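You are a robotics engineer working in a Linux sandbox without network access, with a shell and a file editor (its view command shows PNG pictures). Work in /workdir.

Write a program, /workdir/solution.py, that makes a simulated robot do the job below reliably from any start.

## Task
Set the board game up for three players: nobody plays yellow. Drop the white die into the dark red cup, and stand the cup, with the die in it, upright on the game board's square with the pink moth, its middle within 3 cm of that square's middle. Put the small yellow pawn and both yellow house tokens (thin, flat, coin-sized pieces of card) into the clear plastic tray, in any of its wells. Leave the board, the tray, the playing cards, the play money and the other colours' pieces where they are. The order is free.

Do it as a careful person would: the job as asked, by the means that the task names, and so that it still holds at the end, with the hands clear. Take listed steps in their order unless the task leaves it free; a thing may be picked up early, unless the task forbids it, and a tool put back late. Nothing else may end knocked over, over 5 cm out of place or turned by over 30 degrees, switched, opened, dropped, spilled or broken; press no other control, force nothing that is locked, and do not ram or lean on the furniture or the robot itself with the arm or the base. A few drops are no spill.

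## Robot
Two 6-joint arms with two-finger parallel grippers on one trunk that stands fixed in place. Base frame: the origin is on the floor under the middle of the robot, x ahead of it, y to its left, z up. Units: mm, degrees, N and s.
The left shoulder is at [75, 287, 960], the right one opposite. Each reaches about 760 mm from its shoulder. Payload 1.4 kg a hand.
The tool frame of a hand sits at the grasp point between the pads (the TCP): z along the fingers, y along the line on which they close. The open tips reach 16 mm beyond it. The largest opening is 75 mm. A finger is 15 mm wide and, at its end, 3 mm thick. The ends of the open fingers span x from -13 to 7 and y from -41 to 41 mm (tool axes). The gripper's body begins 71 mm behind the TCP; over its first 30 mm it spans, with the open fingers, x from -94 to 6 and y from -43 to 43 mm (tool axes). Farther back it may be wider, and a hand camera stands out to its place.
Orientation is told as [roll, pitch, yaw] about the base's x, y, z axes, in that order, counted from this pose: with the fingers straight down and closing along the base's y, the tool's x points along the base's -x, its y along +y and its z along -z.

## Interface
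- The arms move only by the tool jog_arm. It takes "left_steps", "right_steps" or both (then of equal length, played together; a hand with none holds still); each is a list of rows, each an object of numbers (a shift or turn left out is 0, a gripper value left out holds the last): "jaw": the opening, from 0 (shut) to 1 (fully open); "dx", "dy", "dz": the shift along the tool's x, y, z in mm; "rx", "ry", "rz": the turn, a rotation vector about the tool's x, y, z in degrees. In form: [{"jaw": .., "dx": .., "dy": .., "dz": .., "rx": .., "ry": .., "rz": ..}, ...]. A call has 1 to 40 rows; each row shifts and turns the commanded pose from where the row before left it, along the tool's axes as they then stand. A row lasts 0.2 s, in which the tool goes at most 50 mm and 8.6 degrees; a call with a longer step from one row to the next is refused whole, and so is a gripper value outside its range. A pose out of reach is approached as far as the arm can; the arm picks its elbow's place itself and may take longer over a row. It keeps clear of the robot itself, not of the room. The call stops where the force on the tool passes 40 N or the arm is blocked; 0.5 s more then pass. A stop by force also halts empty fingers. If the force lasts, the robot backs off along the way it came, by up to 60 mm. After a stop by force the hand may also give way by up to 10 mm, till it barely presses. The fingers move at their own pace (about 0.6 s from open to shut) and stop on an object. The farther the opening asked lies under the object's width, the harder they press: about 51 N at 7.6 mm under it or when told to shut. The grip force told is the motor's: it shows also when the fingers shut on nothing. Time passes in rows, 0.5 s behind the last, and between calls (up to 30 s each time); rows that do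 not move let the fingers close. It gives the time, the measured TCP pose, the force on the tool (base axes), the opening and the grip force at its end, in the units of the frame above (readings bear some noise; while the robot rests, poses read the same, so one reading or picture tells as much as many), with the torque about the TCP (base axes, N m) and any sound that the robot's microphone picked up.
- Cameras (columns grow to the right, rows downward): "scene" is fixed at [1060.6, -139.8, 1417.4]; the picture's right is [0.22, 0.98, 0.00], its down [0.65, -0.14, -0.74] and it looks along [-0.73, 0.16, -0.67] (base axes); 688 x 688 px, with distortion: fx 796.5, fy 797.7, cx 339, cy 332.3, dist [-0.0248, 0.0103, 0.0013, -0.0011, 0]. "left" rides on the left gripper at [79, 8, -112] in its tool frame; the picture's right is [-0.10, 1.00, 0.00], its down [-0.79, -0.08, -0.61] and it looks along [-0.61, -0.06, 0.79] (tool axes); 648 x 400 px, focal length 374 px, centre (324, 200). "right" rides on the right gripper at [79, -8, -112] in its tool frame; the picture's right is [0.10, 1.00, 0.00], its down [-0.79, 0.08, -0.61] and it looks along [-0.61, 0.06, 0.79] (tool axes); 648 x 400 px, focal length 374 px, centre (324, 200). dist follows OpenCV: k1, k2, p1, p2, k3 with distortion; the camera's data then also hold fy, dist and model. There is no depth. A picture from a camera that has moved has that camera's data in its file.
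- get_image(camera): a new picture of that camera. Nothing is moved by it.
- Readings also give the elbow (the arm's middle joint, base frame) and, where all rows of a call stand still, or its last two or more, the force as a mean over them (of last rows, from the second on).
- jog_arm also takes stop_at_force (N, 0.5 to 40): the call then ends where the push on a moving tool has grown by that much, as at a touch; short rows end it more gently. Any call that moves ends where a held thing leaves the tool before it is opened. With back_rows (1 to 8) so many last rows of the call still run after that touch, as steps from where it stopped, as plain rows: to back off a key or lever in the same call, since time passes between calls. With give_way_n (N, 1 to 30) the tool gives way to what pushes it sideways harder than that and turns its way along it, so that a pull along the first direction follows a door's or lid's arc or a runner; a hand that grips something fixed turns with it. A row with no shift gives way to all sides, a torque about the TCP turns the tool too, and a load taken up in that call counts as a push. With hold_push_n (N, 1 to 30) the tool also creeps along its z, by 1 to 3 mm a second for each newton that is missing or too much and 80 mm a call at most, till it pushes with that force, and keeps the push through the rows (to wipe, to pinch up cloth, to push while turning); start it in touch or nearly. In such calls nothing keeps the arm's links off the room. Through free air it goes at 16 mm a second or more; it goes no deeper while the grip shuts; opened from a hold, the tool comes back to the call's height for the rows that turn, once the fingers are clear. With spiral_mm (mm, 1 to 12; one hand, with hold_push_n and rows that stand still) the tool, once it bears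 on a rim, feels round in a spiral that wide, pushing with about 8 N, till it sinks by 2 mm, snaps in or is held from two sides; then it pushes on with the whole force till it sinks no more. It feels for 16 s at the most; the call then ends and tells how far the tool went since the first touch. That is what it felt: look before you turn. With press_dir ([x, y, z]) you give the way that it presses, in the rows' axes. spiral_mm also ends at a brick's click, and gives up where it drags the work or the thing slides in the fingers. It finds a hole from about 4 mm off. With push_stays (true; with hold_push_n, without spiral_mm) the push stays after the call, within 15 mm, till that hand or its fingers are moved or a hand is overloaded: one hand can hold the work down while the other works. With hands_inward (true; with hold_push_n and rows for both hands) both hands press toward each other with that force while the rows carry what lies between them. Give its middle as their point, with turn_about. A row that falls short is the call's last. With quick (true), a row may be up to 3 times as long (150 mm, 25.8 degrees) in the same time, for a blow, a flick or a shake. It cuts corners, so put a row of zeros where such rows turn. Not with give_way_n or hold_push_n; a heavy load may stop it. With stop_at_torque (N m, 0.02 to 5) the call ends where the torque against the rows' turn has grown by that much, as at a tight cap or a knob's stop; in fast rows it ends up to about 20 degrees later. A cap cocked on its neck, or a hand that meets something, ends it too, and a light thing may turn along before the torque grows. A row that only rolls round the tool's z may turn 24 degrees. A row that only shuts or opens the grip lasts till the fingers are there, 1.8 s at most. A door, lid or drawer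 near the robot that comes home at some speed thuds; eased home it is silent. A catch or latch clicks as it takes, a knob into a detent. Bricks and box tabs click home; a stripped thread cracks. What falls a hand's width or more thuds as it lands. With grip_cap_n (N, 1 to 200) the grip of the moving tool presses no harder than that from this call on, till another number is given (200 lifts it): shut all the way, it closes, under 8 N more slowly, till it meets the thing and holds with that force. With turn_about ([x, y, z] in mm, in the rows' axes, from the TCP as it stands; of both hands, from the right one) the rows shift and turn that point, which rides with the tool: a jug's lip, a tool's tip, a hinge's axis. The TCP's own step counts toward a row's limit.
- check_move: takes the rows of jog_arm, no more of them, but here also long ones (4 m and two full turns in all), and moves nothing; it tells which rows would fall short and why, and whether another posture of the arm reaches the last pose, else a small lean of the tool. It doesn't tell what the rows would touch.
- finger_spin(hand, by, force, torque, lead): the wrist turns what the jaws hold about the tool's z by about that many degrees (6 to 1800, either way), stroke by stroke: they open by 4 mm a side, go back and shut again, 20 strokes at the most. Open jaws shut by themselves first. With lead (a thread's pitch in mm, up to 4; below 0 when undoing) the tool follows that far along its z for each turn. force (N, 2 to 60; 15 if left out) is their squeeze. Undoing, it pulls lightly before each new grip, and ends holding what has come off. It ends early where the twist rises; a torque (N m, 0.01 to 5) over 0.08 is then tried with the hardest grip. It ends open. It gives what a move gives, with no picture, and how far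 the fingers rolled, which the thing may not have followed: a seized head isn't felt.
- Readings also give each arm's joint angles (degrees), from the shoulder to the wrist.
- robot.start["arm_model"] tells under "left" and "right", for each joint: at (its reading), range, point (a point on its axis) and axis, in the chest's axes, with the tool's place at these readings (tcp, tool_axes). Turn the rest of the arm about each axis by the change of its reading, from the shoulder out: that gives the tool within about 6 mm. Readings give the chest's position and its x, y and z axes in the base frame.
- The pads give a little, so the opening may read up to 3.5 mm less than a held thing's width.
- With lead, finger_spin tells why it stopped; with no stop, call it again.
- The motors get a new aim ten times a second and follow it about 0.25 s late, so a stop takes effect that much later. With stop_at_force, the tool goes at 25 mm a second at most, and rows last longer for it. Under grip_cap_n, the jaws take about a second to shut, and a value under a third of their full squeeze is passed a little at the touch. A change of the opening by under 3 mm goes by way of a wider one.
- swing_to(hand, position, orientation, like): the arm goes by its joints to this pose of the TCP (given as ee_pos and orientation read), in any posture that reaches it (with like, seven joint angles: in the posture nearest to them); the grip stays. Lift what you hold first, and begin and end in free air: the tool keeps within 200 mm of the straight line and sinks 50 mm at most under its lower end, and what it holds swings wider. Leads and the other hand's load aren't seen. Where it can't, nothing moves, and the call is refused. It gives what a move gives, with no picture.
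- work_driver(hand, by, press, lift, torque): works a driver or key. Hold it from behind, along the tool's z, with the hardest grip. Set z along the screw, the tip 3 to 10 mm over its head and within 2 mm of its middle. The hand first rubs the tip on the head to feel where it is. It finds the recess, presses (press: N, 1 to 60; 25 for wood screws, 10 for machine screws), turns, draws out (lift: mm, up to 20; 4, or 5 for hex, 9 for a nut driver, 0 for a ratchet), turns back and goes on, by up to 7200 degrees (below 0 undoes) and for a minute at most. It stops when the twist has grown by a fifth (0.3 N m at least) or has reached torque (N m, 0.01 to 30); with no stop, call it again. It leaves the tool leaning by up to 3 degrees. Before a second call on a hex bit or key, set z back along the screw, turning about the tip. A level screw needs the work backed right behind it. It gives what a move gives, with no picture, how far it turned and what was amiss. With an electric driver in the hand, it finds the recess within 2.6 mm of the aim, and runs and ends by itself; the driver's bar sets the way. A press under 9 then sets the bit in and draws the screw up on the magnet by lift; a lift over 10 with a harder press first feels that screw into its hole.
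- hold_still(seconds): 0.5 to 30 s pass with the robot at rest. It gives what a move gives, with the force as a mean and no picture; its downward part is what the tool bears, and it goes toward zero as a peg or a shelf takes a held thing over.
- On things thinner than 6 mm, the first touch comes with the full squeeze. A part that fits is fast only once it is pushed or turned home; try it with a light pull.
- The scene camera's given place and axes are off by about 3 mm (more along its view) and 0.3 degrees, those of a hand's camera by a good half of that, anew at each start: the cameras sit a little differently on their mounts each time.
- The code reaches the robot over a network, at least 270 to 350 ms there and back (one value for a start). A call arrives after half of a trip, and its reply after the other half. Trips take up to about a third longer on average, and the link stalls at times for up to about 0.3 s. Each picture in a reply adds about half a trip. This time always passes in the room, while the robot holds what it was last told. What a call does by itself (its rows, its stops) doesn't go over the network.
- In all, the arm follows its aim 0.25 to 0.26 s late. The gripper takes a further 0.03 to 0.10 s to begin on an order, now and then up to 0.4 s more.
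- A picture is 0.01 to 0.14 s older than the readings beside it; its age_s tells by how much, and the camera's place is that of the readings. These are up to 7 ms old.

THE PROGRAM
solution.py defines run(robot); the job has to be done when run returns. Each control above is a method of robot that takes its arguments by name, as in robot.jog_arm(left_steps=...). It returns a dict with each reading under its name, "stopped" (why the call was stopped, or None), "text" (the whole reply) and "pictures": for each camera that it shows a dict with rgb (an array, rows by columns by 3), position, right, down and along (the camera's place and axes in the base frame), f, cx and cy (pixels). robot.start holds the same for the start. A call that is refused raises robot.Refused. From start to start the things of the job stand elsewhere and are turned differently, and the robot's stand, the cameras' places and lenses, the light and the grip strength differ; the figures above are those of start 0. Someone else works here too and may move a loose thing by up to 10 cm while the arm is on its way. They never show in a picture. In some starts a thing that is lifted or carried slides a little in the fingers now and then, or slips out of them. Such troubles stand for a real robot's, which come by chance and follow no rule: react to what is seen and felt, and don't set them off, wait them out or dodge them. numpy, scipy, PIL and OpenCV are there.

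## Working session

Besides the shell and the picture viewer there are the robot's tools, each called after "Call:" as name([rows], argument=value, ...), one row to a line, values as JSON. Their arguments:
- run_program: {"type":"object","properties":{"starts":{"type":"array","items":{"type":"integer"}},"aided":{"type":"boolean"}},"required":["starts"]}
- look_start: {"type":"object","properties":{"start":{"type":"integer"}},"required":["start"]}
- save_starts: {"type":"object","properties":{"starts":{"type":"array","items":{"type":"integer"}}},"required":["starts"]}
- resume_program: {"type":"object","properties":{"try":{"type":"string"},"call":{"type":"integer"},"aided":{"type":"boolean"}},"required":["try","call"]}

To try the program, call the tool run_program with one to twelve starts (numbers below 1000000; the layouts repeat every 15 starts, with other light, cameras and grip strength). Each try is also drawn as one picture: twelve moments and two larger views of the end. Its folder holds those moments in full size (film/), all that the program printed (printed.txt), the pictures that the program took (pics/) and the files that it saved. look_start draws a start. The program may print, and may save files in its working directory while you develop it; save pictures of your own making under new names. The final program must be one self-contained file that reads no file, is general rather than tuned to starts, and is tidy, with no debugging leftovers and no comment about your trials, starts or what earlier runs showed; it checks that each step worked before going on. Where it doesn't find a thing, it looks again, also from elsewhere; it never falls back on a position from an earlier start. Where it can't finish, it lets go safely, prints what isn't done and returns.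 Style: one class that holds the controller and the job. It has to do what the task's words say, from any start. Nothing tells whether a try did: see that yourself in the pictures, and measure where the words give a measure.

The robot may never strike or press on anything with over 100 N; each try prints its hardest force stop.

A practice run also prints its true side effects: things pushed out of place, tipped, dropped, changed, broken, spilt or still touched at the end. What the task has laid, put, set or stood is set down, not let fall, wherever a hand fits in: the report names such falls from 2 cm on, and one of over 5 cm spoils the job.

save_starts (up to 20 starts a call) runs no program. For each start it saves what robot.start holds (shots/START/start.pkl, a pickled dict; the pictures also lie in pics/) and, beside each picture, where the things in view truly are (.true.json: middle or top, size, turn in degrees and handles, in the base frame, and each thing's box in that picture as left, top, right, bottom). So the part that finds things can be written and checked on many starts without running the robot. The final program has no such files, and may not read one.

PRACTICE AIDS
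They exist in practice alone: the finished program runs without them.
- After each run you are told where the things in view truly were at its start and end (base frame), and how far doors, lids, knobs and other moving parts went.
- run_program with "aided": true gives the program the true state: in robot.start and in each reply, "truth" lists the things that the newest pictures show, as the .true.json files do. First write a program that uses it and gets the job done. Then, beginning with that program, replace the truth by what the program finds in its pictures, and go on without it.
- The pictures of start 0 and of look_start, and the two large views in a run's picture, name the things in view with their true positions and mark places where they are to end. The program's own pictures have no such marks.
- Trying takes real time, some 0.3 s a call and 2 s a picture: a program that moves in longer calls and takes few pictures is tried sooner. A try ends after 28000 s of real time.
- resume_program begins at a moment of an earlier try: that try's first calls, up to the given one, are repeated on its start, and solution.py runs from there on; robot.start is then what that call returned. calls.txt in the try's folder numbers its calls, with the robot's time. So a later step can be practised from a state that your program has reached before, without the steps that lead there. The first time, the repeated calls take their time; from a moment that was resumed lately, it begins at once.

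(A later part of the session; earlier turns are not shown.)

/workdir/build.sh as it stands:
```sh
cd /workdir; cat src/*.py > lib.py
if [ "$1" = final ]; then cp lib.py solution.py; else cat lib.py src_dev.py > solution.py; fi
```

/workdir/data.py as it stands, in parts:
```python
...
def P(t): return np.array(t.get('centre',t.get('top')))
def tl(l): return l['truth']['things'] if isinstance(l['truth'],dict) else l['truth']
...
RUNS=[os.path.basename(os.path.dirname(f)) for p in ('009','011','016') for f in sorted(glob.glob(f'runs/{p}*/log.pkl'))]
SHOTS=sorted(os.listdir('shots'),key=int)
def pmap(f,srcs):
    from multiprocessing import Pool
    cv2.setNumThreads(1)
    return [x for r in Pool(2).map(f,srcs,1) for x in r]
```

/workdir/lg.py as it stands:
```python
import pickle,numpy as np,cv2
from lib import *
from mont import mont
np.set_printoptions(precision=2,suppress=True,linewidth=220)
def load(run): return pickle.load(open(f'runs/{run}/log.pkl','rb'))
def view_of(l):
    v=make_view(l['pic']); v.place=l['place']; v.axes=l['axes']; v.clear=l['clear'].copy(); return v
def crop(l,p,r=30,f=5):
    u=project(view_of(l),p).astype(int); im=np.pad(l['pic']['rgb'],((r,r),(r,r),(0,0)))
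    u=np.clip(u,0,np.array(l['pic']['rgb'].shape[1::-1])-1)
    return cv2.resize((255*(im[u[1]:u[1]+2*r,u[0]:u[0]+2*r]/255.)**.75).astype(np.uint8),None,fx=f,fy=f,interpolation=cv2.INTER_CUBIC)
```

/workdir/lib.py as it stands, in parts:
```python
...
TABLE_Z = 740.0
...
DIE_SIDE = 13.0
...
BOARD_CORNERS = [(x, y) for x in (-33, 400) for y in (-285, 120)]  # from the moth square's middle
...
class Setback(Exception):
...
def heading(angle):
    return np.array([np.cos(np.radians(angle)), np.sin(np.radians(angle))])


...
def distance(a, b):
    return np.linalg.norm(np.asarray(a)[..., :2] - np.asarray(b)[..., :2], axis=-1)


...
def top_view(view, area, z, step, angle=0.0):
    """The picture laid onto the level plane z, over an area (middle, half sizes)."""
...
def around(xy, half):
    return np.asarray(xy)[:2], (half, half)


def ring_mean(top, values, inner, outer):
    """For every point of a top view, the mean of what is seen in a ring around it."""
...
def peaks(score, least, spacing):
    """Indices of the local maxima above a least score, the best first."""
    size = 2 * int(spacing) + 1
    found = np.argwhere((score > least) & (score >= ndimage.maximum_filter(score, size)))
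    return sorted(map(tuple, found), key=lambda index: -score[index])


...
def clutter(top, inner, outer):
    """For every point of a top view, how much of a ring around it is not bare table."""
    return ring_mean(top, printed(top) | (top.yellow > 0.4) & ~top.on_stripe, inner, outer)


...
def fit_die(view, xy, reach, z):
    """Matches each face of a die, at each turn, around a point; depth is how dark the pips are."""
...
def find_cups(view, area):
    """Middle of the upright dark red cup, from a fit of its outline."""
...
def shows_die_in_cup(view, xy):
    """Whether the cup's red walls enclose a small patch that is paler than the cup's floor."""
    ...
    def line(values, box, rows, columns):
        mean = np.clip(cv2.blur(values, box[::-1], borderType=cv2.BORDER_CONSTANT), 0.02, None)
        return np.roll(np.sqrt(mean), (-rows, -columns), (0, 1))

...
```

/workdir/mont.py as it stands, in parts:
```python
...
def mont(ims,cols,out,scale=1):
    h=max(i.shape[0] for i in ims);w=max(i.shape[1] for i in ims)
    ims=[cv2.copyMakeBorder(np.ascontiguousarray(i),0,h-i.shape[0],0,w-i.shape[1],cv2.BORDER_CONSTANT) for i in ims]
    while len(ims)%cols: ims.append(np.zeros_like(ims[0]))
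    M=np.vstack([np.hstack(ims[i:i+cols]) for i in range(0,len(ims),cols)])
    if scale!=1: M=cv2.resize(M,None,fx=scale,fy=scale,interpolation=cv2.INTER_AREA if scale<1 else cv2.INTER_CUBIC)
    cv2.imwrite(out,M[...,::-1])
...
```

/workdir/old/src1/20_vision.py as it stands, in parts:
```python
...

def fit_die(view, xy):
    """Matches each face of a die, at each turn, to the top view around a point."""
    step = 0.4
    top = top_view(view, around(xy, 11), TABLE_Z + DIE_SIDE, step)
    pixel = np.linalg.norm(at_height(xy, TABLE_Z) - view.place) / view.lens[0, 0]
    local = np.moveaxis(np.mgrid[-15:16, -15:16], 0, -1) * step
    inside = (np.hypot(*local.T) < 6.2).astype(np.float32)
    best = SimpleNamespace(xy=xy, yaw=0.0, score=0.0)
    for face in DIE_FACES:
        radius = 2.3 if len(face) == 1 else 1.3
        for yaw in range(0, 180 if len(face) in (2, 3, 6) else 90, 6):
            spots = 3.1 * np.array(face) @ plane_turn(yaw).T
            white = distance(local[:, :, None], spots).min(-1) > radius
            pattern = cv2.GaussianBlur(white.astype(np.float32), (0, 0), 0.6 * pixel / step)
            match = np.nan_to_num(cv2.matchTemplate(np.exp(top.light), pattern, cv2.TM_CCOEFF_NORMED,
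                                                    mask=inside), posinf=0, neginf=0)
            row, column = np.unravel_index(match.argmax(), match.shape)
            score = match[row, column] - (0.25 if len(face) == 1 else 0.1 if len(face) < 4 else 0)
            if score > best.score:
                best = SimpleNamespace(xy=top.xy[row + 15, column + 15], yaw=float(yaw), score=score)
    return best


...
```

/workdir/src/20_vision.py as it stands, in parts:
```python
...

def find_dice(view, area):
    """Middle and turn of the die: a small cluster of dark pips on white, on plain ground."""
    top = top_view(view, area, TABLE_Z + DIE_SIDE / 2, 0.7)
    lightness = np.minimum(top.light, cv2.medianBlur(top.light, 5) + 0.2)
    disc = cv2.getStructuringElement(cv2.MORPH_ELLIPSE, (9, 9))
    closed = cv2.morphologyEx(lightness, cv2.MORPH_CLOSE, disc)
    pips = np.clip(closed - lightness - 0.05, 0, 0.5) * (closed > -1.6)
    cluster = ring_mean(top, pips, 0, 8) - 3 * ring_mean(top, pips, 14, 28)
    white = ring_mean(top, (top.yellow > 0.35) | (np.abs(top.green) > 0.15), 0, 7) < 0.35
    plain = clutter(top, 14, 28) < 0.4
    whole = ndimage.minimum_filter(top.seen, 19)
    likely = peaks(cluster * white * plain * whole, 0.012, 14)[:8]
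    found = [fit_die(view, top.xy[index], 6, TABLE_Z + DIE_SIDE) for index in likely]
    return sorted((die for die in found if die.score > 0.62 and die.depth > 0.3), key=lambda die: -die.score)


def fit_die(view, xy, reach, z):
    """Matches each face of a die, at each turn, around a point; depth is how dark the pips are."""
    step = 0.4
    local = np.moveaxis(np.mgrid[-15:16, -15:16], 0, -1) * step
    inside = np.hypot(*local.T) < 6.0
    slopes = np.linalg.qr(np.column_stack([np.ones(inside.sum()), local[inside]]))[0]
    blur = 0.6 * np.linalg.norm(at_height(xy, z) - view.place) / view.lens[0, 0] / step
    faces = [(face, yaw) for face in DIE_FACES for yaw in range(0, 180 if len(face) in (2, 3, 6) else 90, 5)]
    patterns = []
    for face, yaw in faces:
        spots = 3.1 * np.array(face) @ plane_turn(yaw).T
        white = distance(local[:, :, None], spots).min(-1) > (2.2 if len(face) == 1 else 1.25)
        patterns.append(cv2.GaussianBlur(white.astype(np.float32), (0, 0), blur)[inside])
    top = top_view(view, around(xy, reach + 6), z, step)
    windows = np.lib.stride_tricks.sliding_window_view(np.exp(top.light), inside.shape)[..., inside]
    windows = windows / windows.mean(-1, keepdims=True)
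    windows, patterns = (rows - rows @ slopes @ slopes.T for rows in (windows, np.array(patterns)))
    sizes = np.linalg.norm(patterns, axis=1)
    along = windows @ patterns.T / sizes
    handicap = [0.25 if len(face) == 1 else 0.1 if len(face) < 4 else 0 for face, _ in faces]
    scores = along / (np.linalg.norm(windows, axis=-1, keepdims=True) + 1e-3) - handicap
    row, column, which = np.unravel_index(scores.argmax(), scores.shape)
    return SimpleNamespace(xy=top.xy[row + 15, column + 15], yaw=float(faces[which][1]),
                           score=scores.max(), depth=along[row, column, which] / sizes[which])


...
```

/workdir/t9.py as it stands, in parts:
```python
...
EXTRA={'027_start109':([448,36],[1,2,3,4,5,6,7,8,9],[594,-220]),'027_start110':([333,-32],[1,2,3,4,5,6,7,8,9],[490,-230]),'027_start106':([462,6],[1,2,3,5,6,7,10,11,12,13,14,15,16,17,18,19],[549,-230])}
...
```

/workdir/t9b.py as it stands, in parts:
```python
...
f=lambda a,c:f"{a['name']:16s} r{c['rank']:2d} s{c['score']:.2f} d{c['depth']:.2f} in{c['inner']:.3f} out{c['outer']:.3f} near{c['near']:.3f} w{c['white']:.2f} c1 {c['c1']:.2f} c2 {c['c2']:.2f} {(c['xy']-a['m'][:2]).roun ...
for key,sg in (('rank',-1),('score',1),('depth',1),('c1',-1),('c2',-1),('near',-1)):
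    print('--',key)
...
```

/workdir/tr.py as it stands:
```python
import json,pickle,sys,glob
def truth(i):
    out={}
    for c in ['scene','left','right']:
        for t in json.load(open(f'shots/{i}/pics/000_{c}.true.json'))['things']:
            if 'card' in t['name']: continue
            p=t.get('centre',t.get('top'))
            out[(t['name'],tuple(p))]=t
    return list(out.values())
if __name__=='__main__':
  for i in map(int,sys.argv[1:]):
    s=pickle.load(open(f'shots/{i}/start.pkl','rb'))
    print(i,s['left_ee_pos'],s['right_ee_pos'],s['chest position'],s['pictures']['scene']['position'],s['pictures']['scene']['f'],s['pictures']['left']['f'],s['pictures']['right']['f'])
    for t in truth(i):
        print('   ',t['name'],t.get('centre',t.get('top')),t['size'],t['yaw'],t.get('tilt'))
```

```bash
cd /workdir && cat >> t9b.py <<'EOF'
print('=====')
for a in A:
    if a['name'] in M:
        print(a['name'],a['die'][:2]-a['m'][:2])
        for c in sorted(a['c'],key=lambda c:distance(c['xy'],a['die']))[:2]: print('   ',f(a,c))
print('===== hand false')
G=[(a,c) for a,c in F if a['cam']!='scene']
print(len(G))
for a,c in sorted(G,key=lambda h:-h[1]['score'])[:30]: print(f(a,c))
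EOF
python t9b.py | sed -n '/=====/,$p'
```

```text
=====
027/109#2r [-146.  256.]
    027/109#2r       r 0 s0.59 d0.85 in0.129 out0.021 near0.036 w0.18 c1 0.14 c2 0.20 [-137.  267.]
    027/109#2r       r 3 s0.57 d0.23 in0.058 out0.025 near0.029 w0.32 c1 0.08 c2 0.24 [-120.  256.]
027/109#3r [-146.  256.]
    027/109#3r       r 0 s0.53 d0.30 in0.139 out0.023 near0.020 w0.11 c1 0.17 c2 0.18 [-128.  259.]
    027/109#3r       r 1 s0.54 d0.09 in0.033 out0.013 near0.007 w-0.00 c1 0.01 c2 0.00 [-167.  230.]
027/109#6r [-146.  256.]
    027/109#6r       r 0 s0.52 d0.29 in0.126 out0.021 near0.025 w0.08 c1 0.17 c2 0.17 [-128.  259.]
    027/109#6r       r 1 s0.55 d0.29 in0.019 out0.002 near0.004 w0.00 c1 -0.00 c2 0.00 [-182.  369.]
027/110#5r [-157.  198.]
    027/110#5r       r11 s0.56 d0.14 in0.055 out0.000 near0.000 w-0.00 c1 -0.00 c2 0.00 [-194.   52.]
    027/110#5r       r21 s0.61 d0.29 in0.020 out0.005 near0.005 w0.00 c1 -0.00 c2 0.00 [-160.   33.]
011/19#2r [-146.  256.]
    011/19#2r        r 1 s0.56 d0.56 in0.132 out0.023 near0.037 w0.11 c1 0.16 c2 0.19 [-142.  261.]
    011/19#2r        r 0 s0.45 d0.24 in0.131 out0.022 near0.041 w0.32 c1 0.08 c2 0.35 [-137.  269.]
011/19#3r [-146.  256.]
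    011/19#3r        r 0 s0.54 d0.59 in0.129 out0.023 near0.032 w0.07 c1 0.16 c2 0.18 [-143.  264.]
    011/19#3r        r 2 s0.47 d0.22 in0.083 out0.015 near0.016 w0.35 c1 0.09 c2 0.21 [-140.  290.]
011/19#4r [-146.  256.]
    011/19#4r        r 0 s0.56 d0.60 in0.122 out0.022 near0.031 w0.03 c1 0.17 c2 0.17 [-142.  265.]
    011/19#4r        r 1 s0.45 d0.14 in0.053 out0.020 near0.014 w0.35 c1 0.10 c2 0.26 [-135.  287.]
===== hand false
202
016/26#3r        r 6 s0.75 d0.46 in0.052 out0.012 near0.014 w0.00 c1 0.00 c2 0.00 [ 15. 301.]
016/25#2l        r 3 s0.74 d0.39 in0.089 out0.015 near0.026 w0.00 c1 -0.00 c2 -0.00 [ 84. 151.]
011/20#24l       r14 s0.74 d0.32 in0.016 out0.003 near0.004 w0.00 c1 0.06 c2 0.00 [ 47. 454.]
016/26#2l        r 5 s0.73 d0.41 in0.130 out0.032 near0.031 w0.00 c1 0.13 c2 0.00 [-56. -33.]
011/20#24l       r 2 s0.73 d0.31 in0.072 out0.012 near0.018 w0.35 c1 0.18 c2 0.25 [ 74. 275.]
011/16#2l        r 2 s0.72 d0.33 in0.069 out0.011 near0.015 w0.00 c1 -0.00 c2 0.00 [-51. 407.]
016/29#18l       r 2 s0.72 d0.41 in0.046 out0.006 near0.008 w0.02 c1 0.01 c2 0.03 [ 67. 434.]
016/26#17l       r 5 s0.72 d0.32 in0.048 out0.000 near0.000 w0.00 c1 0.00 c2 0.00 [-12. 392.]
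009/2#12r        r 4 s0.72 d0.66 in0.208 out0.072 near0.088 w0.00 c1 0.15 c2 -0.00 [-43. -30.]
011/20#3l        r 6 s0.72 d0.51 in0.044 out0.005 near0.001 w0.00 c1 -0.00 c2 0.00 [ -3. 378.]
027/106#18l      r 5 s0.71 d0.37 in0.032 out0.004 near0.005 w0.00 c1 0.00 c2 0.00 [ 69. 276.]
016/29#18l       r 3 s0.71 d0.36 in0.046 out0.008 near0.011 w0.00 c1 0.00 c2 0.00 [  5. 434.]
011/20#2l        r 3 s0.71 d0.41 in0.052 out0.010 near0.014 w0.00 c1 -0.00 c2 0.00 [-10. 168.]
027/106#2l       r 2 s0.70 d0.31 in0.068 out0.013 near0.015 w0.00 c1 0.00 c2 0.00 [-52. 418.]
027/106#14l      r 1 s0.70 d0.45 in0.064 out0.013 near0.015 w0.00 c1 0.00 c2 0.00 [-61. 379.]
011/22#2l        r12 s0.70 d0.31 in0.030 out0.006 near0.008 w-0.00 c1 -0.00 c2 0.00 [  0. 474.]
027/106#6l       r 6 s0.70 d0.51 in0.028 out0.003 near0.012 w0.00 c1 -0.00 c2 0.00 [ 65. 469.]
009/2#5l         r22 s0.70 d0.86 in0.012 out0.000 near0.000 w-0.00 c1 0.00 c2 0.00 [-82.   9.]
009/2#8l         r 8 s0.70 d0.69 in0.076 out0.016 near0.022 w-0.00 c1 0.00 c2 0.00 [-175.  255.]
016/26#2l        r14 s0.70 d0.39 in0.051 out0.006 near0.009 w0.00 c1 0.00 c2 -0.00 [  8. 204.]
027/106#2l       r 3 s0.70 d0.38 in0.049 out0.011 near0.018 w0.00 c1 0.00 c2 0.00 [-16. 439.]
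009/2#13r        r 2 s0.70 d0.58 in0.224 out0.071 near0.087 w0.00 c1 0.12 c2 0.00 [-39. -32.]
011/16#2l        r 3 s0.69 d0.44 in0.054 out0.013 near0.015 w0.00 c1 -0.00 c2 0.00 [ 16. 448.]
016/26#12l       r 1 s0.69 d0.64 in0.097 out0.013 near0.014 w0.35 c1 0.03 c2 0.09 [-65.  -1.]
009/2#26l        r 4 s0.69 d0.44 in0.050 out0.004 near0.007 w0.00 c1 0.00 c2 0.00 [ 19. 476.]
016/28#2l        r 6 s0.69 d0.61 in0.068 out0.015 near0.017 w0.00 c1 -0.00 c2 0.00 [-167.  210.]
011/19#25l       r 8 s0.69 d0.32 in0.035 out0.005 near0.009 w-0.00 c1 0.00 c2 -0.00 [ 26. 459.]
009/0#27l        r 3 s0.69 d0.32 in0.048 out0.009 near0.011 w0.00 c1 -0.00 c2 0.00 [ -7. 276.]
016/26#22l       r 3 s0.69 d0.33 in0.040 out0.009 near0.016 w0.00 c1 0.00 c2 0.00 [ 21. 301.]
011/22#2l        r11 s0.69 d0.33 in0.036 out0.008 near0.014 w-0.00 c1 0.00 c2 -0.00 [ 66. 382.]
```

```bash
cd /workdir && cat > t10.py <<'EOF'
from t9 import *
def dark_spots(top):
    lightness = np.minimum(top.light, cv2.medianBlur(top.light, 5) + 0.2)
    strokes = [cv2.line(np.zeros((15, 15), np.uint8), *(tuple(np.round(7 + side * heading(angle)).astype(int)) for side in (-7, 7)), 1) for angle in range(0, 180, 30)]
    closed = np.min([cv2.morphologyEx(lightness, cv2.MORPH_CLOSE, stroke) for stroke in strokes], 0)
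    return np.clip(closed - lightness - 0.05, 0, 0.5) * (closed > -1.6) * (top.yellow<0.5)
if __name__=='__main__':
    ims=[]
    for run,i,die in (('027_start109',2,(448,36)),('027_start109',3,(448,36)),('027_start109',1,(448,36)),('027_start110',3,(333,-32)),('027_start110',1,(333,-32)),('027_start106',1,(600,220)),('009_start2',23,None)):
        L=load(run); l=L[i-1]; v=view_of(l)
        if die is None: die=[P(t) for t in tl(l) if t['name']=='die'][0]
        top=top_view(v,around(np.array(die),50),TABLE_Z+6.5,0.7)
        lightness = np.minimum(top.light, cv2.medianBlur(top.light, 5) + 0.2)
        disc = cv2.getStructuringElement(cv2.MORPH_ELLIPSE, (9, 9))
        closed = cv2.morphologyEx(lightness, cv2.MORPH_CLOSE, disc)
        pips = np.clip(closed - lightness - 0.05, 0, 0.5) * (closed > -1.6)
        g=lambda a:cv2.resize(np.dstack([np.clip(a,0,255).astype(np.uint8)]*3),None,fx=1.5,fy=1.5)
        ims.append(np.vstack([g(200+100*top.light),g(pips*600),g(dark_spots(top)*600)]))
    mont(ims,7,'v/m.png',1)
EOF
python t10.py
```

```text
(no output)
```

View /workdir/v/m.png

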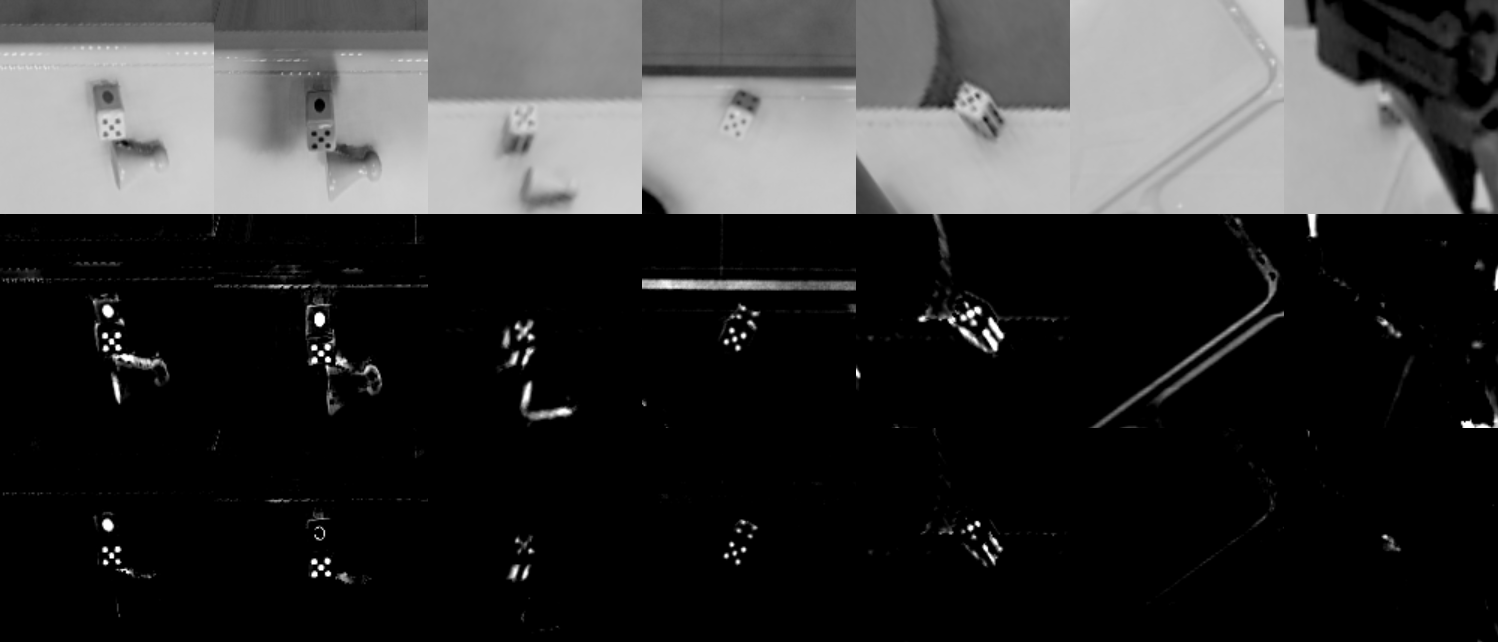

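```bash
cd /workdir && cat > t11.py <<'EOF'
import t9
from t10 import *
def cands(view, area):
    top = top_view(view, area, TABLE_Z + DIE_SIDE / 2, 0.7)
    pips=dark_spots(top)
    inner=ring_mean(top, pips, 0, 8); outer=ring_mean(top, pips, 16, 28); near=ring_mean(top,pips,12,18)
    white = ring_mean(top, (top.yellow > 0.35) | (np.abs(top.green) > 0.15), 0, 7)
    c1=clutter(top,14,28); c2=clutter(top,10,16)
    whole = ndimage.minimum_filter(top.seen, 19)
    out=[]
    for rank,index in enumerate(peaks((inner-2*outer)*(white<0.35)*(c1<0.4)*whole,0.008,14)[:8]):
        d=fit_die(view, top.xy[index], 8, TABLE_Z + DIE_SIDE)
        out.append(dict(rank=rank,xy=d.xy,score=d.score,depth=d.depth,inner=inner[index],outer=outer[index],near=near[index],white=white[index],c1=c1[index],c2=c2[index]))
    return out
t9.cands=cands
if __name__=='__main__':
    A=pmap(t9.one,list(EXTRA)+RUNS+SHOTS); pickle.dump(A,open('t9.pkl','wb'))
EOF
export OMP_NUM_THREADS=1 OPENBLAS_NUM_THREADS=1; time python t11.py; sed -i "s/for key,sg in (('rank',-1),('score',1),('depth',1),('c1',-1),('c2',-1),('near',-1))/for key,sg in (('rank',-1),('score',1),('depth',1),('inner',1),('outer',-1))/; s/\[:40\]/[:25]/; s/\[:30\]/[:12]/" t9b.py; python t9b.py
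```

```text
520 hits 150 miss ['027/109#3r', '027/109#6r', '027/110#5r', '011/19#4r']
-- rank
25               r 7 s0.85 d0.54 in0.034 out0.000 near-0.000 w0.00 c1 0.00 c2 0.00 [-115.  192.]
34               r 7 s0.86 d0.91 in0.084 out0.000 near0.002 w-0.00 c1 0.10 c2 0.06 [-133.  263.]
016/25#1s        r 5 s0.86 d0.57 in0.036 out-0.000 near-0.000 w0.00 c1 0.00 c2 0.00 [-115.  192.]
009/2#23s        r 4 s0.70 d0.47 in0.024 out0.000 near0.000 w0.00 c1 0.00 c2 -0.00 [-114.  227.]
42               r 3 s0.90 d1.19 in0.080 out0.000 near0.000 w-0.00 c1 0.00 c2 0.00 [-98. 161.]
6                r 2 s0.87 d0.64 in0.056 out-0.000 near0.000 w-0.00 c1 -0.00 c2 -0.00 [-136.  198.]
-- score
016/28#1s        r 0 s0.67 d0.45 in0.049 out0.000 near0.002 w0.00 c1 0.00 c2 0.00 [-132.  194.]
58               r 0 s0.68 d0.42 in0.061 out0.000 near0.000 w0.00 c1 0.00 c2 -0.00 [-138.  188.]
35               r 0 s0.69 d0.91 in0.032 out0.000 near0.000 w-0.00 c1 0.19 c2 0.12 [-154.  179.]
011/20#1s        r 0 s0.69 d0.60 in0.053 out0.000 near0.001 w-0.00 c1 0.00 c2 -0.00 [-154.  194.]
53               r 1 s0.70 d0.59 in0.050 out0.000 near0.005 w0.19 c1 0.04 c2 0.00 [-156.  176.]
5                r 1 s0.70 d1.87 in0.023 out0.000 near0.001 w0.00 c1 0.00 c2 0.00 [-156.  181.]
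-- depth
40               r 0 s0.82 d0.36 in0.028 out0.000 near0.002 w0.00 c1 -0.00 c2 -0.00 [-106.  194.]
62               r 0 s0.77 d0.37 in0.034 out0.000 near0.000 w0.04 c1 0.00 c2 0.00 [-124.  214.]
37               r 0 s0.71 d0.38 in0.025 out0.001 near0.000 w0.00 c1 0.04 c2 0.00 [-85. 270.]
49               r 1 s0.81 d0.40 in0.025 out0.001 near0.001 w-0.00 c1 0.07 c2 0.00 [-144.  249.]
58               r 0 s0.68 d0.42 in0.061 out0.000 near0.000 w0.00 c1 0.00 c2 -0.00 [-138.  188.]
016/29#1s        r 0 s0.80 d0.43 in0.033 out0.000 near0.001 w0.11 c1 0.00 c2 0.00 [-145.  192.]
-- inner
2                r 1 s0.75 d0.47 in0.021 out0.000 near0.000 w-0.00 c1 0.00 c2 0.00 [-128.  222.]
5                r 1 s0.70 d1.87 in0.023 out0.000 near0.001 w0.00 c1 0.00 c2 0.00 [-156.  181.]
009/2#14s        r 0 s0.79 d0.48 in0.024 out0.000 near0.001 w-0.00 c1 0.00 c2 0.00 [-127.  223.]
009/2#4s         r 1 s0.78 d0.47 in0.024 out0.000 near0.001 w-0.00 c1 -0.00 c2 0.00 [-125.  224.]
009/2#23s        r 4 s0.70 d0.47 in0.024 out0.000 near0.000 w0.00 c1 0.00 c2 -0.00 [-114.  227.]
009/2#1s         r 1 s0.79 d0.48 in0.024 out0.000 near0.001 w0.00 c1 -0.00 c2 0.00 [-128.  222.]
-- outer
011/19#3r        r 0 s0.84 d0.99 in0.091 out0.004 near0.015 w0.15 c1 0.07 c2 0.00 [-150.  260.]
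027/109#9r       r 0 s0.72 d0.75 in0.082 out0.004 near0.011 w-0.00 c1 0.15 c2 0.15 [-143.  255.]
027/109#8r       r 0 s0.83 d0.79 in0.086 out0.004 near0.005 w0.11 c1 0.06 c2 0.00 [-145.  257.]
027/109#5r       r 0 s0.85 d0.81 in0.087 out0.004 near0.004 w0.11 c1 0.06 c2 0.00 [-144.  256.]
027/109#2r       r 0 s0.86 d0.73 in0.080 out0.003 near0.009 w0.13 c1 0.08 c2 0.00 [-144.  257.]
011/19#2r        r 0 s0.85 d1.04 in0.093 out0.003 near0.007 w0.12 c1 0.07 c2 0.01 [-149.  257.]
false 483 17 56
53               r 3 s0.86 d0.49 in0.018 out0.000 near0.000 w0.00 c1 -0.00 c2 0.00 [ 50. 273.]
47               r 6 s0.84 d0.38 in0.011 out0.000 near0.001 w-0.00 c1 0.00 c2 0.00 [ 33. 364.]
027/109#7s       r 5 s0.83 d0.44 in0.013 out0.001 near0.001 w0.01 c1 -0.00 c2 0.00 [160. 491.]
027/109#4s       r 6 s0.83 d0.43 in0.012 out0.001 near0.002 w0.02 c1 -0.00 c2 0.00 [160. 490.]
027/109#1s       r 4 s0.82 d0.43 in0.013 out0.002 near0.001 w0.01 c1 -0.00 c2 0.00 [168. 484.]
016/29#15s       r 2 s0.82 d0.31 in0.008 out0.000 near0.000 w0.00 c1 0.00 c2 0.00 [ 29. 332.]
011/20#16s       r 4 s0.80 d0.68 in0.009 out0.000 near0.001 w0.00 c1 0.00 c2 0.00 [-166.  349.]
011/22#1s        r 2 s0.80 d0.59 in0.015 out0.000 near0.001 w0.30 c1 0.05 c2 0.21 [-134.  575.]
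3                r 4 s0.80 d0.30 in0.012 out0.000 near0.000 w-0.00 c1 0.00 c2 0.00 [ 50. 180.]
011/20#26s       r 0 s0.80 d0.96 in0.026 out0.001 near0.001 w-0.00 c1 0.00 c2 0.01 [-56. 197.]
35               r 1 s0.80 d0.58 in0.024 out0.000 near0.000 w0.15 c1 0.32 c2 0.31 [-63.  -7.]
61               r 0 s0.79 d0.32 in0.092 out0.000 near0.002 w0.06 c1 -0.00 c2 0.00 [-173. -125.]
027/110#9s       r 7 s0.79 d0.87 in0.008 out0.000 near0.000 w0.31 c1 0.37 c2 0.35 [-49.  -5.]
011/23#1s        r 5 s0.79 d1.14 in0.055 out0.002 near0.005 w-0.00 c1 -0.00 c2 0.00 [-181.  359.]
39               r 4 s0.79 d0.45 in0.016 out0.000 near0.001 w-0.00 c1 0.00 c2 -0.00 [ 78. 397.]
027/110#6s       r 7 s0.79 d0.89 in0.008 out0.000 near0.000 w0.34 c1 0.38 c2 0.36 [-49.  -6.]
68               r 7 s0.78 d1.08 in0.011 out0.000 near0.001 w-0.00 c1 0.00 c2 0.00 [-167.  -51.]
65               r 3 s0.78 d0.68 in0.009 out0.000 near0.001 w0.01 c1 0.37 c2 0.25 [-53.   2.]
016/29#15s       r 0 s0.77 d0.92 in0.028 out0.005 near0.004 w0.00 c1 0.00 c2 0.01 [-61. 276.]
011/21#22l       r 4 s0.77 d0.30 in0.010 out0.000 near0.000 w0.00 c1 0.04 c2 -0.00 [ 47. 272.]
59               r 3 s0.77 d0.63 in0.019 out0.001 near0.000 w0.25 c1 0.40 c2 0.35 [-58.   4.]
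016/27#16s       r 1 s0.77 d1.52 in0.032 out0.005 near0.008 w-0.00 c1 0.01 c2 0.01 [-112.  434.]
011/21#14s       r 1 s0.77 d0.68 in0.020 out0.000 near0.000 w0.01 c1 0.00 c2 -0.00 [-133.  422.]
41               r 1 s0.76 d0.32 in0.016 out0.001 near0.000 w0.10 c1 0.40 c2 0.35 [-55.  -3.]
016/24#15s       r 2 s0.76 d0.69 in0.018 out0.001 near0.001 w0.00 c1 0.00 c2 0.00 [-184.  206.]
=====
027/109#3r [-146.  256.]
    027/109#3r       r 0 s0.52 d0.28 in0.084 out0.004 near0.006 w0.05 c1 0.17 c2 0.17 [-128.  259.]
027/109#6r [-146.  256.]
    027/109#6r       r 0 s0.54 d0.62 in0.084 out0.004 near0.010 w0.01 c1 0.16 c2 0.17 [-138.  262.]
027/110#5r [-157.  198.]
    027/110#5r       r 7 s0.56 d0.14 in0.015 out0.000 near0.000 w-0.00 c1 -0.00 c2 0.00 [-194.   52.]
    027/110#5r       r 2 s0.73 d0.42 in0.073 out0.005 near0.020 w0.00 c1 0.20 c2 0.00 [ 70. 108.]
011/19#4r [-146.  256.]
    011/19#4r        r 0 s0.56 d0.60 in0.090 out0.004 near0.008 w0.03 c1 0.17 c2 0.17 [-142.  265.]
===== hand false
79
011/21#22l       r 4 s0.77 d0.30 in0.010 out0.000 near0.000 w0.00 c1 0.04 c2 -0.00 [ 47. 272.]
016/26#3r        r 5 s0.74 d0.46 in0.018 out0.002 near0.004 w0.00 c1 0.00 c2 0.00 [ 19. 300.]
016/26#2l        r 2 s0.74 d0.42 in0.065 out0.010 near0.017 w0.00 c1 0.11 c2 0.00 [-56. -33.]
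016/25#2l        r 5 s0.73 d0.36 in0.015 out0.001 near0.002 w0.00 c1 0.00 c2 -0.00 [ 84. 142.]
027/106#14l      r 2 s0.73 d0.35 in0.018 out0.002 near0.003 w0.00 c1 -0.00 c2 0.00 [-82. 403.]
011/20#3l        r 3 s0.72 d0.42 in0.011 out0.001 near0.001 w0.00 c1 -0.00 c2 -0.00 [-28. 259.]
011/16#2l        r 1 s0.72 d0.33 in0.024 out0.002 near0.003 w0.00 c1 -0.00 c2 0.00 [-51. 407.]
009/2#12r        r 2 s0.71 d0.65 in0.125 out0.030 near0.037 w0.00 c1 0.14 c2 -0.00 [-42. -30.]
016/25#3l        r 7 s0.71 d0.44 in0.017 out0.003 near0.004 w0.00 c1 -0.00 c2 0.00 [-34. 263.]
027/106#2l       r 1 s0.70 d0.31 in0.026 out0.003 near0.003 w0.00 c1 0.00 c2 0.00 [-52. 419.]
027/106#6l       r 1 s0.70 d0.30 in0.029 out0.004 near0.004 w0.00 c1 0.00 c2 0.00 [-75. 419.]
011/16#6l        r 1 s0.70 d0.31 in0.029 out0.005 near0.005 w0.00 c1 0.00 c2 0.00 [-78. 411.]
real	5m37.825s
user	10m29.198s
sys	0m30.528s
```

```bash
cd /workdir && cat > t12.py <<'EOF'
from t10 import *
ims=[]
for run,i,die in (('027_start109',3,(448,36)),('027_start109',6,(448,36)),('027_start109',9,(448,36)),('011_start19',4,None)):
    L=load(run); l=L[i-1]; v=view_of(l)
    if die is None: die=[P(t) for t in tl(l) if t['name']=='die'][0][:2]
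    top=top_view(v,around(np.array(die),40),TABLE_Z+6.5,0.7)
    pips=dark_spots(top); inner=ring_mean(top,pips,0,8)
    k=np.unravel_index(inner.argmax(),inner.shape); print(run,i,'peak',top.xy[k],'die',die)
    for reach in (6,8,12):
        d=fit_die(v,top.xy[k],reach,TABLE_Z+13); print('   ',reach,d.xy,d.yaw,round(d.score,2),round(d.depth,2))
    t2=top_view(v,around(np.array(die),20),TABLE_Z+13,0.2)
    g=lambda a,f:cv2.resize(np.dstack([np.clip(a,0,255).astype(np.uint8)]*3),(300,300))
    ims.append(np.vstack([g(200+100*t2.light,1),g(pips*600,1)]))
mont(ims,4,'v/m.png',1)
EOF
python t12.py
```

```text
027_start109 3 peak [464.1  38.1] die (448, 36)
    6 [466.5  39.3] 135.0 0.53 0.3
    8 [466.5  39.3] 135.0 0.53 0.3
    12 [453.7  35.7] 0.0 0.8 0.74
027_start109 6 peak [461.3  37.4] die (448, 36)
    6 [455.7  42.6] 30.0 0.54 0.61
    8 [455.7  42.6] 30.0 0.54 0.61
    12 [452.1  35.4] 0.0 0.79 0.73
027_start109 9 peak [457.8  35.3] die (448, 36)
    6 [451.8  35.3] 0.0 0.55 0.51
    8 [451.   35.3] 0.0 0.73 0.77
    12 [451.   35.3] 0.0 0.73 0.77
011_start19 4 peak [458.1  40.5] die [449.  37.]
    6 [452.9  46.1] 30.0 0.56 0.6
    8 [452.9  46.1] 30.0 0.56 0.6
    12 [449.3  38.5] 0.0 0.81 0.85
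```

View /workdir/v/m.png

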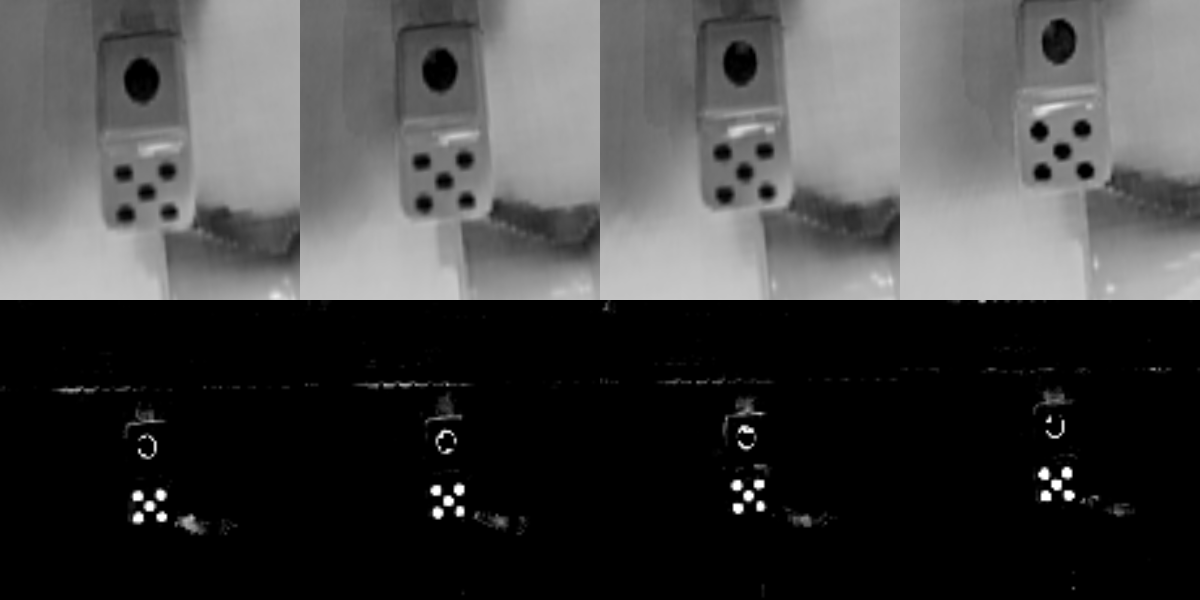

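```bash
cd /workdir && cp -r src old/src_027 && python - <<'EOF'
import re
p='src/20_vision.py'; s=open(p).read()
a=s.index('def find_dice(view, area):'); b=s.index('def fit_die(')
s=s[:a]+'''def dark_spots(top):
    """How much darker each point is than its surroundings in every direction; lines do not count."""
    lightness = np.minimum(top.light, cv2.medianBlur(top.light, 5) + 0.2)
    ends = [np.round(7 + np.outer((-7, 7), heading(angle))).astype(int) for angle in range(0, 180, 30)]
    strokes = [cv2.line(np.zeros((15, 15), np.uint8), *map(tuple, pair), 1) for pair in ends]
    closed = np.min([cv2.morphologyEx(lightness, cv2.MORPH_CLOSE, stroke) for stroke in strokes], 0)
    return np.clip(closed - lightness - 0.05, 0, 0.5) * (closed > -1.6) * (top.yellow < 0.5)


def find_dice(view, area):
    """Middle and turn of the die: a small cluster of dark pips on white, on plain ground."""
    top = top_view(view, area, TABLE_Z + DIE_SIDE / 2, 0.7)
    pips = dark_spots(top)
    cluster = ring_mean(top, pips, 0, 8) - 2 * ring_mean(top, pips, 16, 28)
    white = ring_mean(top, (top.yellow > 0.35) | (np.abs(top.green) > 0.15), 0, 7) < 0.3
    plain = clutter(top, 14, 28) < 0.3
    whole = ndimage.minimum_filter(top.seen, 19)
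    found = [fit_die(view, top.xy[index]) for index in peaks(cluster * white * plain * whole, 0.017, 14)[:10]]
    return sorted((die for die in found if die.score > 0.66 and die.depth > 0.3), key=lambda die: -die.score)


'''+s[b:]
s=s.replace('def fit_die(view, xy, reach, z):','def fit_die(view, xy):')
s=s.replace('''    step = 0.4
    local = np.moveaxis(np.mgrid[-15:16''','''    step, z = 0.4, TABLE_Z + DIE_SIDE
    local = np.moveaxis(np.mgrid[-15:16''')
s=s.replace('around(xy, reach + 6), z, step)','around(xy, 18), z, step)')
s=s.replace('windows = windows / windows.mean(-1, keepdims=True)','windows = np.minimum(windows / windows.mean(-1, keepdims=True), 1.35)')
open(p,'w').write(s)
EOF
sh build.sh; cat > t11.py <<'EOF'
import t9
from t9 import *
def cands(view, area):
    return [dict(rank=r,xy=d.xy,yaw=d.yaw,score=d.score,depth=d.depth,inner=0,outer=0,near=0,white=0,c1=0,c2=0) for r,d in enumerate(find_dice(view,area))]
t9.cands=cands
if __name__=='__main__':
    A=pmap(t9.one,list(EXTRA)+RUNS+SHOTS); pickle.dump(A,open('t9.pkl','wb'))
EOF
cat > t9c.py <<'EOF'
from data import *
A=pickle.load(open('t9.pkl','rb'))
def onboard(xy,m):
    o=xy-m[:2]; return ((o>np.min(BOARD_CORNERS,0))&(o<np.max(BOARD_CORNERS,0))).all()
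for cam in ('scene','hand'):
    H=[];M=[];F=[]
    for a in A:
        if (a['cam']=='scene')!=(cam=='scene'): continue
        t=[c for c in a['c'] if a['die'] is not None and distance(c['xy'],a['die'])<25]
        if t: H.append((a,max(t,key=lambda c:c['score'])))
        elif a['vis']: M.append(a['name'])
        F+=[(a,c) for c in a['c'] if (a['die'] is None or distance(c['xy'],a['die'])>=25) and c['xy'][0]>a['m'][0]-185 and not a['held']]
    f=lambda a,c:f"{a['name']} s{c['score']:.2f} {(c['xy']-a['m'][:2]).round()}"
    print(cam,'hits',len(H),'sure',sum(c['score']>=0.78 for a,c in H),'miss',M)
    print(' lowest',[f(*h) for h in sorted(H,key=lambda h:h[1]['score'])[:8]])
    print(' far',[(a['name'],(c['xy']-a['die'][:2]).round()) for a,c in sorted(H,key=lambda h:-distance(h[1]['xy'],h[0]['die']))[:8]])
    print(' false on board',[f(*h) for h in sorted(F,key=lambda h:-h[1]['score']) if onboard(h[1]['xy'],h[0]['m'])][:6])
    F=[h for h in F if not onboard(h[1]['xy'],h[0]['m'])]
    print(' false',len(F),[f(*h) for h in sorted(F,key=lambda h:-h[1]['score'])[:14]])
EOF
export OMP_NUM_THREADS=1 OPENBLAS_NUM_THREADS=1; time python t11.py; python t9c.py
```

```text
scene hits 91 sure 71 miss []
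 lowest ['016/28#1s s0.69 [-137.  176.]', '53 s0.70 [-156.  176.]', '35 s0.70 [-166.  176.]', '58 s0.71 [-136.  187.]', '011/20#1s s0.71 [-139.  192.]', '37 s0.71 [-85. 270.]', '5 s0.72 [-156.  180.]', '50 s0.73 [-150.  187.]']
 far [('35', array([ -8., -18.])), ('011/20#1s', array([18., -2.])), ('34', array([13.,  7.])), ('43', array([11.,  9.])), ('5', array([  1., -14.])), ('016/28#1s', array([11., -8.])), ('11', array([14., -0.])), ('12', array([-12.,  -7.]))]
 false on board []
 false 103 ['66 s0.84 [-183.  -36.]', '011/16#17s s0.83 [-122.  456.]', '011/23#1s s0.83 [-164.  394.]', '42 s0.81 [-184. -158.]', '011/20#26s s0.81 [-56. 201.]', '011/23#1s s0.80 [-161. -121.]', '61 s0.79 [-173. -125.]', '011/20#26s s0.78 [-86. 252.]', '009/0#23s s0.78 [-144.  472.]', '016/29#15s s0.77 [-61. 276.]', '016/27#21s s0.77 [-68. 486.]', '016/24#25s s0.77 [-26. 418.]', '011/16#27s s0.77 [-131.  490.]', '011/16#27s s0.77 [-131.  490.]']
hand hits 62 sure 62 miss ['027/110#5r']
 lowest ['011/22#3l s0.82 [-90. 266.]', '027/110#7l s0.82 [-156.  197.]', '027/109#9r s0.83 [-143.  255.]', '027/109#8r s0.83 [-145.  257.]', '009/2#12r s0.83 [-137.  220.]', '027/110#2l s0.84 [-159.  187.]', '009/2#10l s0.85 [-124.  225.]', '027/109#6r s0.85 [-142.  255.]']
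 far [('011/16#2l', array([ 14., -20.])), ('016/24#2l', array([  8., -18.])), ('011/20#2l', array([ -7., -16.])), ('027/106#2l', array([14., -8.])), ('009/3#2r', array([ 3., 15.])), ('016/27#2r', array([ 4., 13.])), ('009/2#12r', array([-13.,  -3.])), ('016/24#3l', array([ -2., -13.]))]
 false on board ['027/106#19r s0.83 [104. 119.]', '027/106#13r s0.82 [ 44. 112.]', '027/106#19r s0.81 [ 62. 119.]', '016/26#12l s0.79 [ 48. 106.]', '009/3#2r s0.78 [ 54. 112.]', '009/0#2r s0.78 [34. 91.]']
 false 21 ['016/26#2l s0.74 [-56. -33.]', '027/106#15r s0.73 [-133. -307.]', '011/16#2l s0.72 [-51. 407.]', '009/2#12r s0.72 [-42. -30.]', '027/106#2l s0.70 [-52. 419.]', '027/106#6l s0.70 [-75. 419.]', '011/16#6l s0.70 [-78. 411.]', '009/2#13r s0.70 [-39. -32.]', '009/2#16l s0.67 [-131.  278.]', '016/26#24l s0.67 [-180.  228.]', '016/27#14l s0.67 [-130.  295.]', '016/27#14l s0.67 [-130.  295.]', '016/27#14l s0.67 [-130.  295.]', '016/27#14l s0.67 [-130.  295.]']
real	4m51.139s
user	8m48.164s
sys	0m37.212s
```

```bash
cd /workdir && cat > pk.py <<'EOF'
from data import *
import re
def peeks():
    for f in sorted(glob.glob('runs/0*/dev.txt')):
        run=f.split('/')[1]
        if not os.path.exists(f'runs/{run}/log.pkl') or run[:3]<'011': continue
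        lines=open(f).read().split('\n'); L=None
        for i,l in enumerate(lines[:-1]):
            m=re.match(r'\[(\d+) (left|right)',l)
            if m and not lines[i+1].startswith('     '):
                pose=np.array(l[l.rindex('[')+1:-1].split(),float)
                if not(pose[4]>-3 and 840<pose[2]<885): continue
                L=L or load(run); e=L[int(m[1])-1]
                cup=[p for k,p in e['things'] if k=='cup']
                if cup and distance(cup[0],pose)<70: yield f'{run[:3]}/{run[9:]}#{m[1]}',e,cup[0],pose,lines[i+1]
if __name__=='__main__':
    ims=[]
    for name,e,cup,pose,nxt in peeks():
        v=view_of(e); F=find_cups(v,around(cup,120))
        print(name,e['cam'],pose,nxt[:30],'old',shows_die_in_cup(v,cup),[( (f.xy-cup).round(),round(f.score,2)) for f in F])
        im=(255*(e['pic']['rgb']/255.)**.6).astype(np.uint8)[:260,170:480].copy(); cv2.putText(im,name,(5,250),0,.6,(255,255,0),2); ims.append(im)
    mont(ims,6,'v/m.png',0.8)
EOF
python pk.py
```

```text
011/16#9 right [ 473. -143.  867.    0.    8.  -75.]   peek True old True [(array([ 0., 17.]), np.float64(0.73))]
011/19#6 right [ 481. -189.  858.   -1.    8.  -75.]   peek True old True [(array([-4.,  2.]), np.float64(0.85))]
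011/20#8 right [ 413. -108.  867.    0.    8.  -45.]   peek True old True [(array([ 2., 14.]), np.float64(0.63))]
011/21#6 right [ 435. -133.  866.    0.    8.  -45.]   peek True old True [(array([-1., 18.]), np.float64(0.73))]
011/22#5 right [ 426. -115.  865.    0.    8.  -60.]   peek True old True [(array([-5.,  9.]), np.float64(0.69))]
011/23#5 right [ 429. -102.  868.    0.    8.  -60.]   peek True old True [(array([-2.,  8.]), np.float64(0.5))]
016/24#6 right [ 410. -127.  867.    0.    8.  -45.] [7 right t=68.6] [397. -91. 85 old False [(array([-5., 26.]), np.float64(0.61))]
016/24#7 right [397. -91. 859.   1.   8.  90.]   peek True old True [(array([ 3., 27.]), np.float64(0.83))]
016/25#6 right [ 444. -101.  868.    0.    8.  -60.]   peek True old True [(array([-3., 17.]), np.float64(0.6))]
016/26#6 right [384. -69. 866.  -0.   7. 105.]   peek True old True [(array([-2., -5.]), np.float64(0.71))]
016/27#5 right [ 445. -175.  864.    0.    8.  -60.]   peek True old True [(array([ 4., -5.]), np.float64(0.83))]
016/28#6 right [ 414. -118.  866.   -0.    8.  -45.]   peek True old True [(array([-6.,  4.]), np.float64(0.7))]
016/29#7 right [ 402. -146.  867.    0.    7.  -15.]   peek True old True [(array([-0., 18.]), np.float64(0.65))]
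027/102#5 right [ 439. -176.  863.   -0.    9.  -60.]   peek True old True [(array([ 5., -4.]), np.float64(0.76))]
027/106#9 right [ 474. -112.  867.    0.    8.  -75.] Setback: a move ended early: r old False [(array([-6., 20.]), np.float64(0.73))]
027/107#5 right [364. -64. 867.  -0.   8.  90.]   peek True old True [(array([-3., -4.]), np.float64(0.92))]
027/108#5 right [ 382. -131.  866.    0.    8.   15.]   peek True old True [(array([-4., -3.]), np.float64(0.46))]
027/109#11 right [ 478. -192.  859.   -1.    7.  -75.]   peek True old True [(array([-1., -1.]), np.float64(0.81))]
027/110#32 right [ 487. -247.  859.   -1.    8.  -90.]   peek True old True [(array([-1., -2.]), np.float64(0.81))]
```

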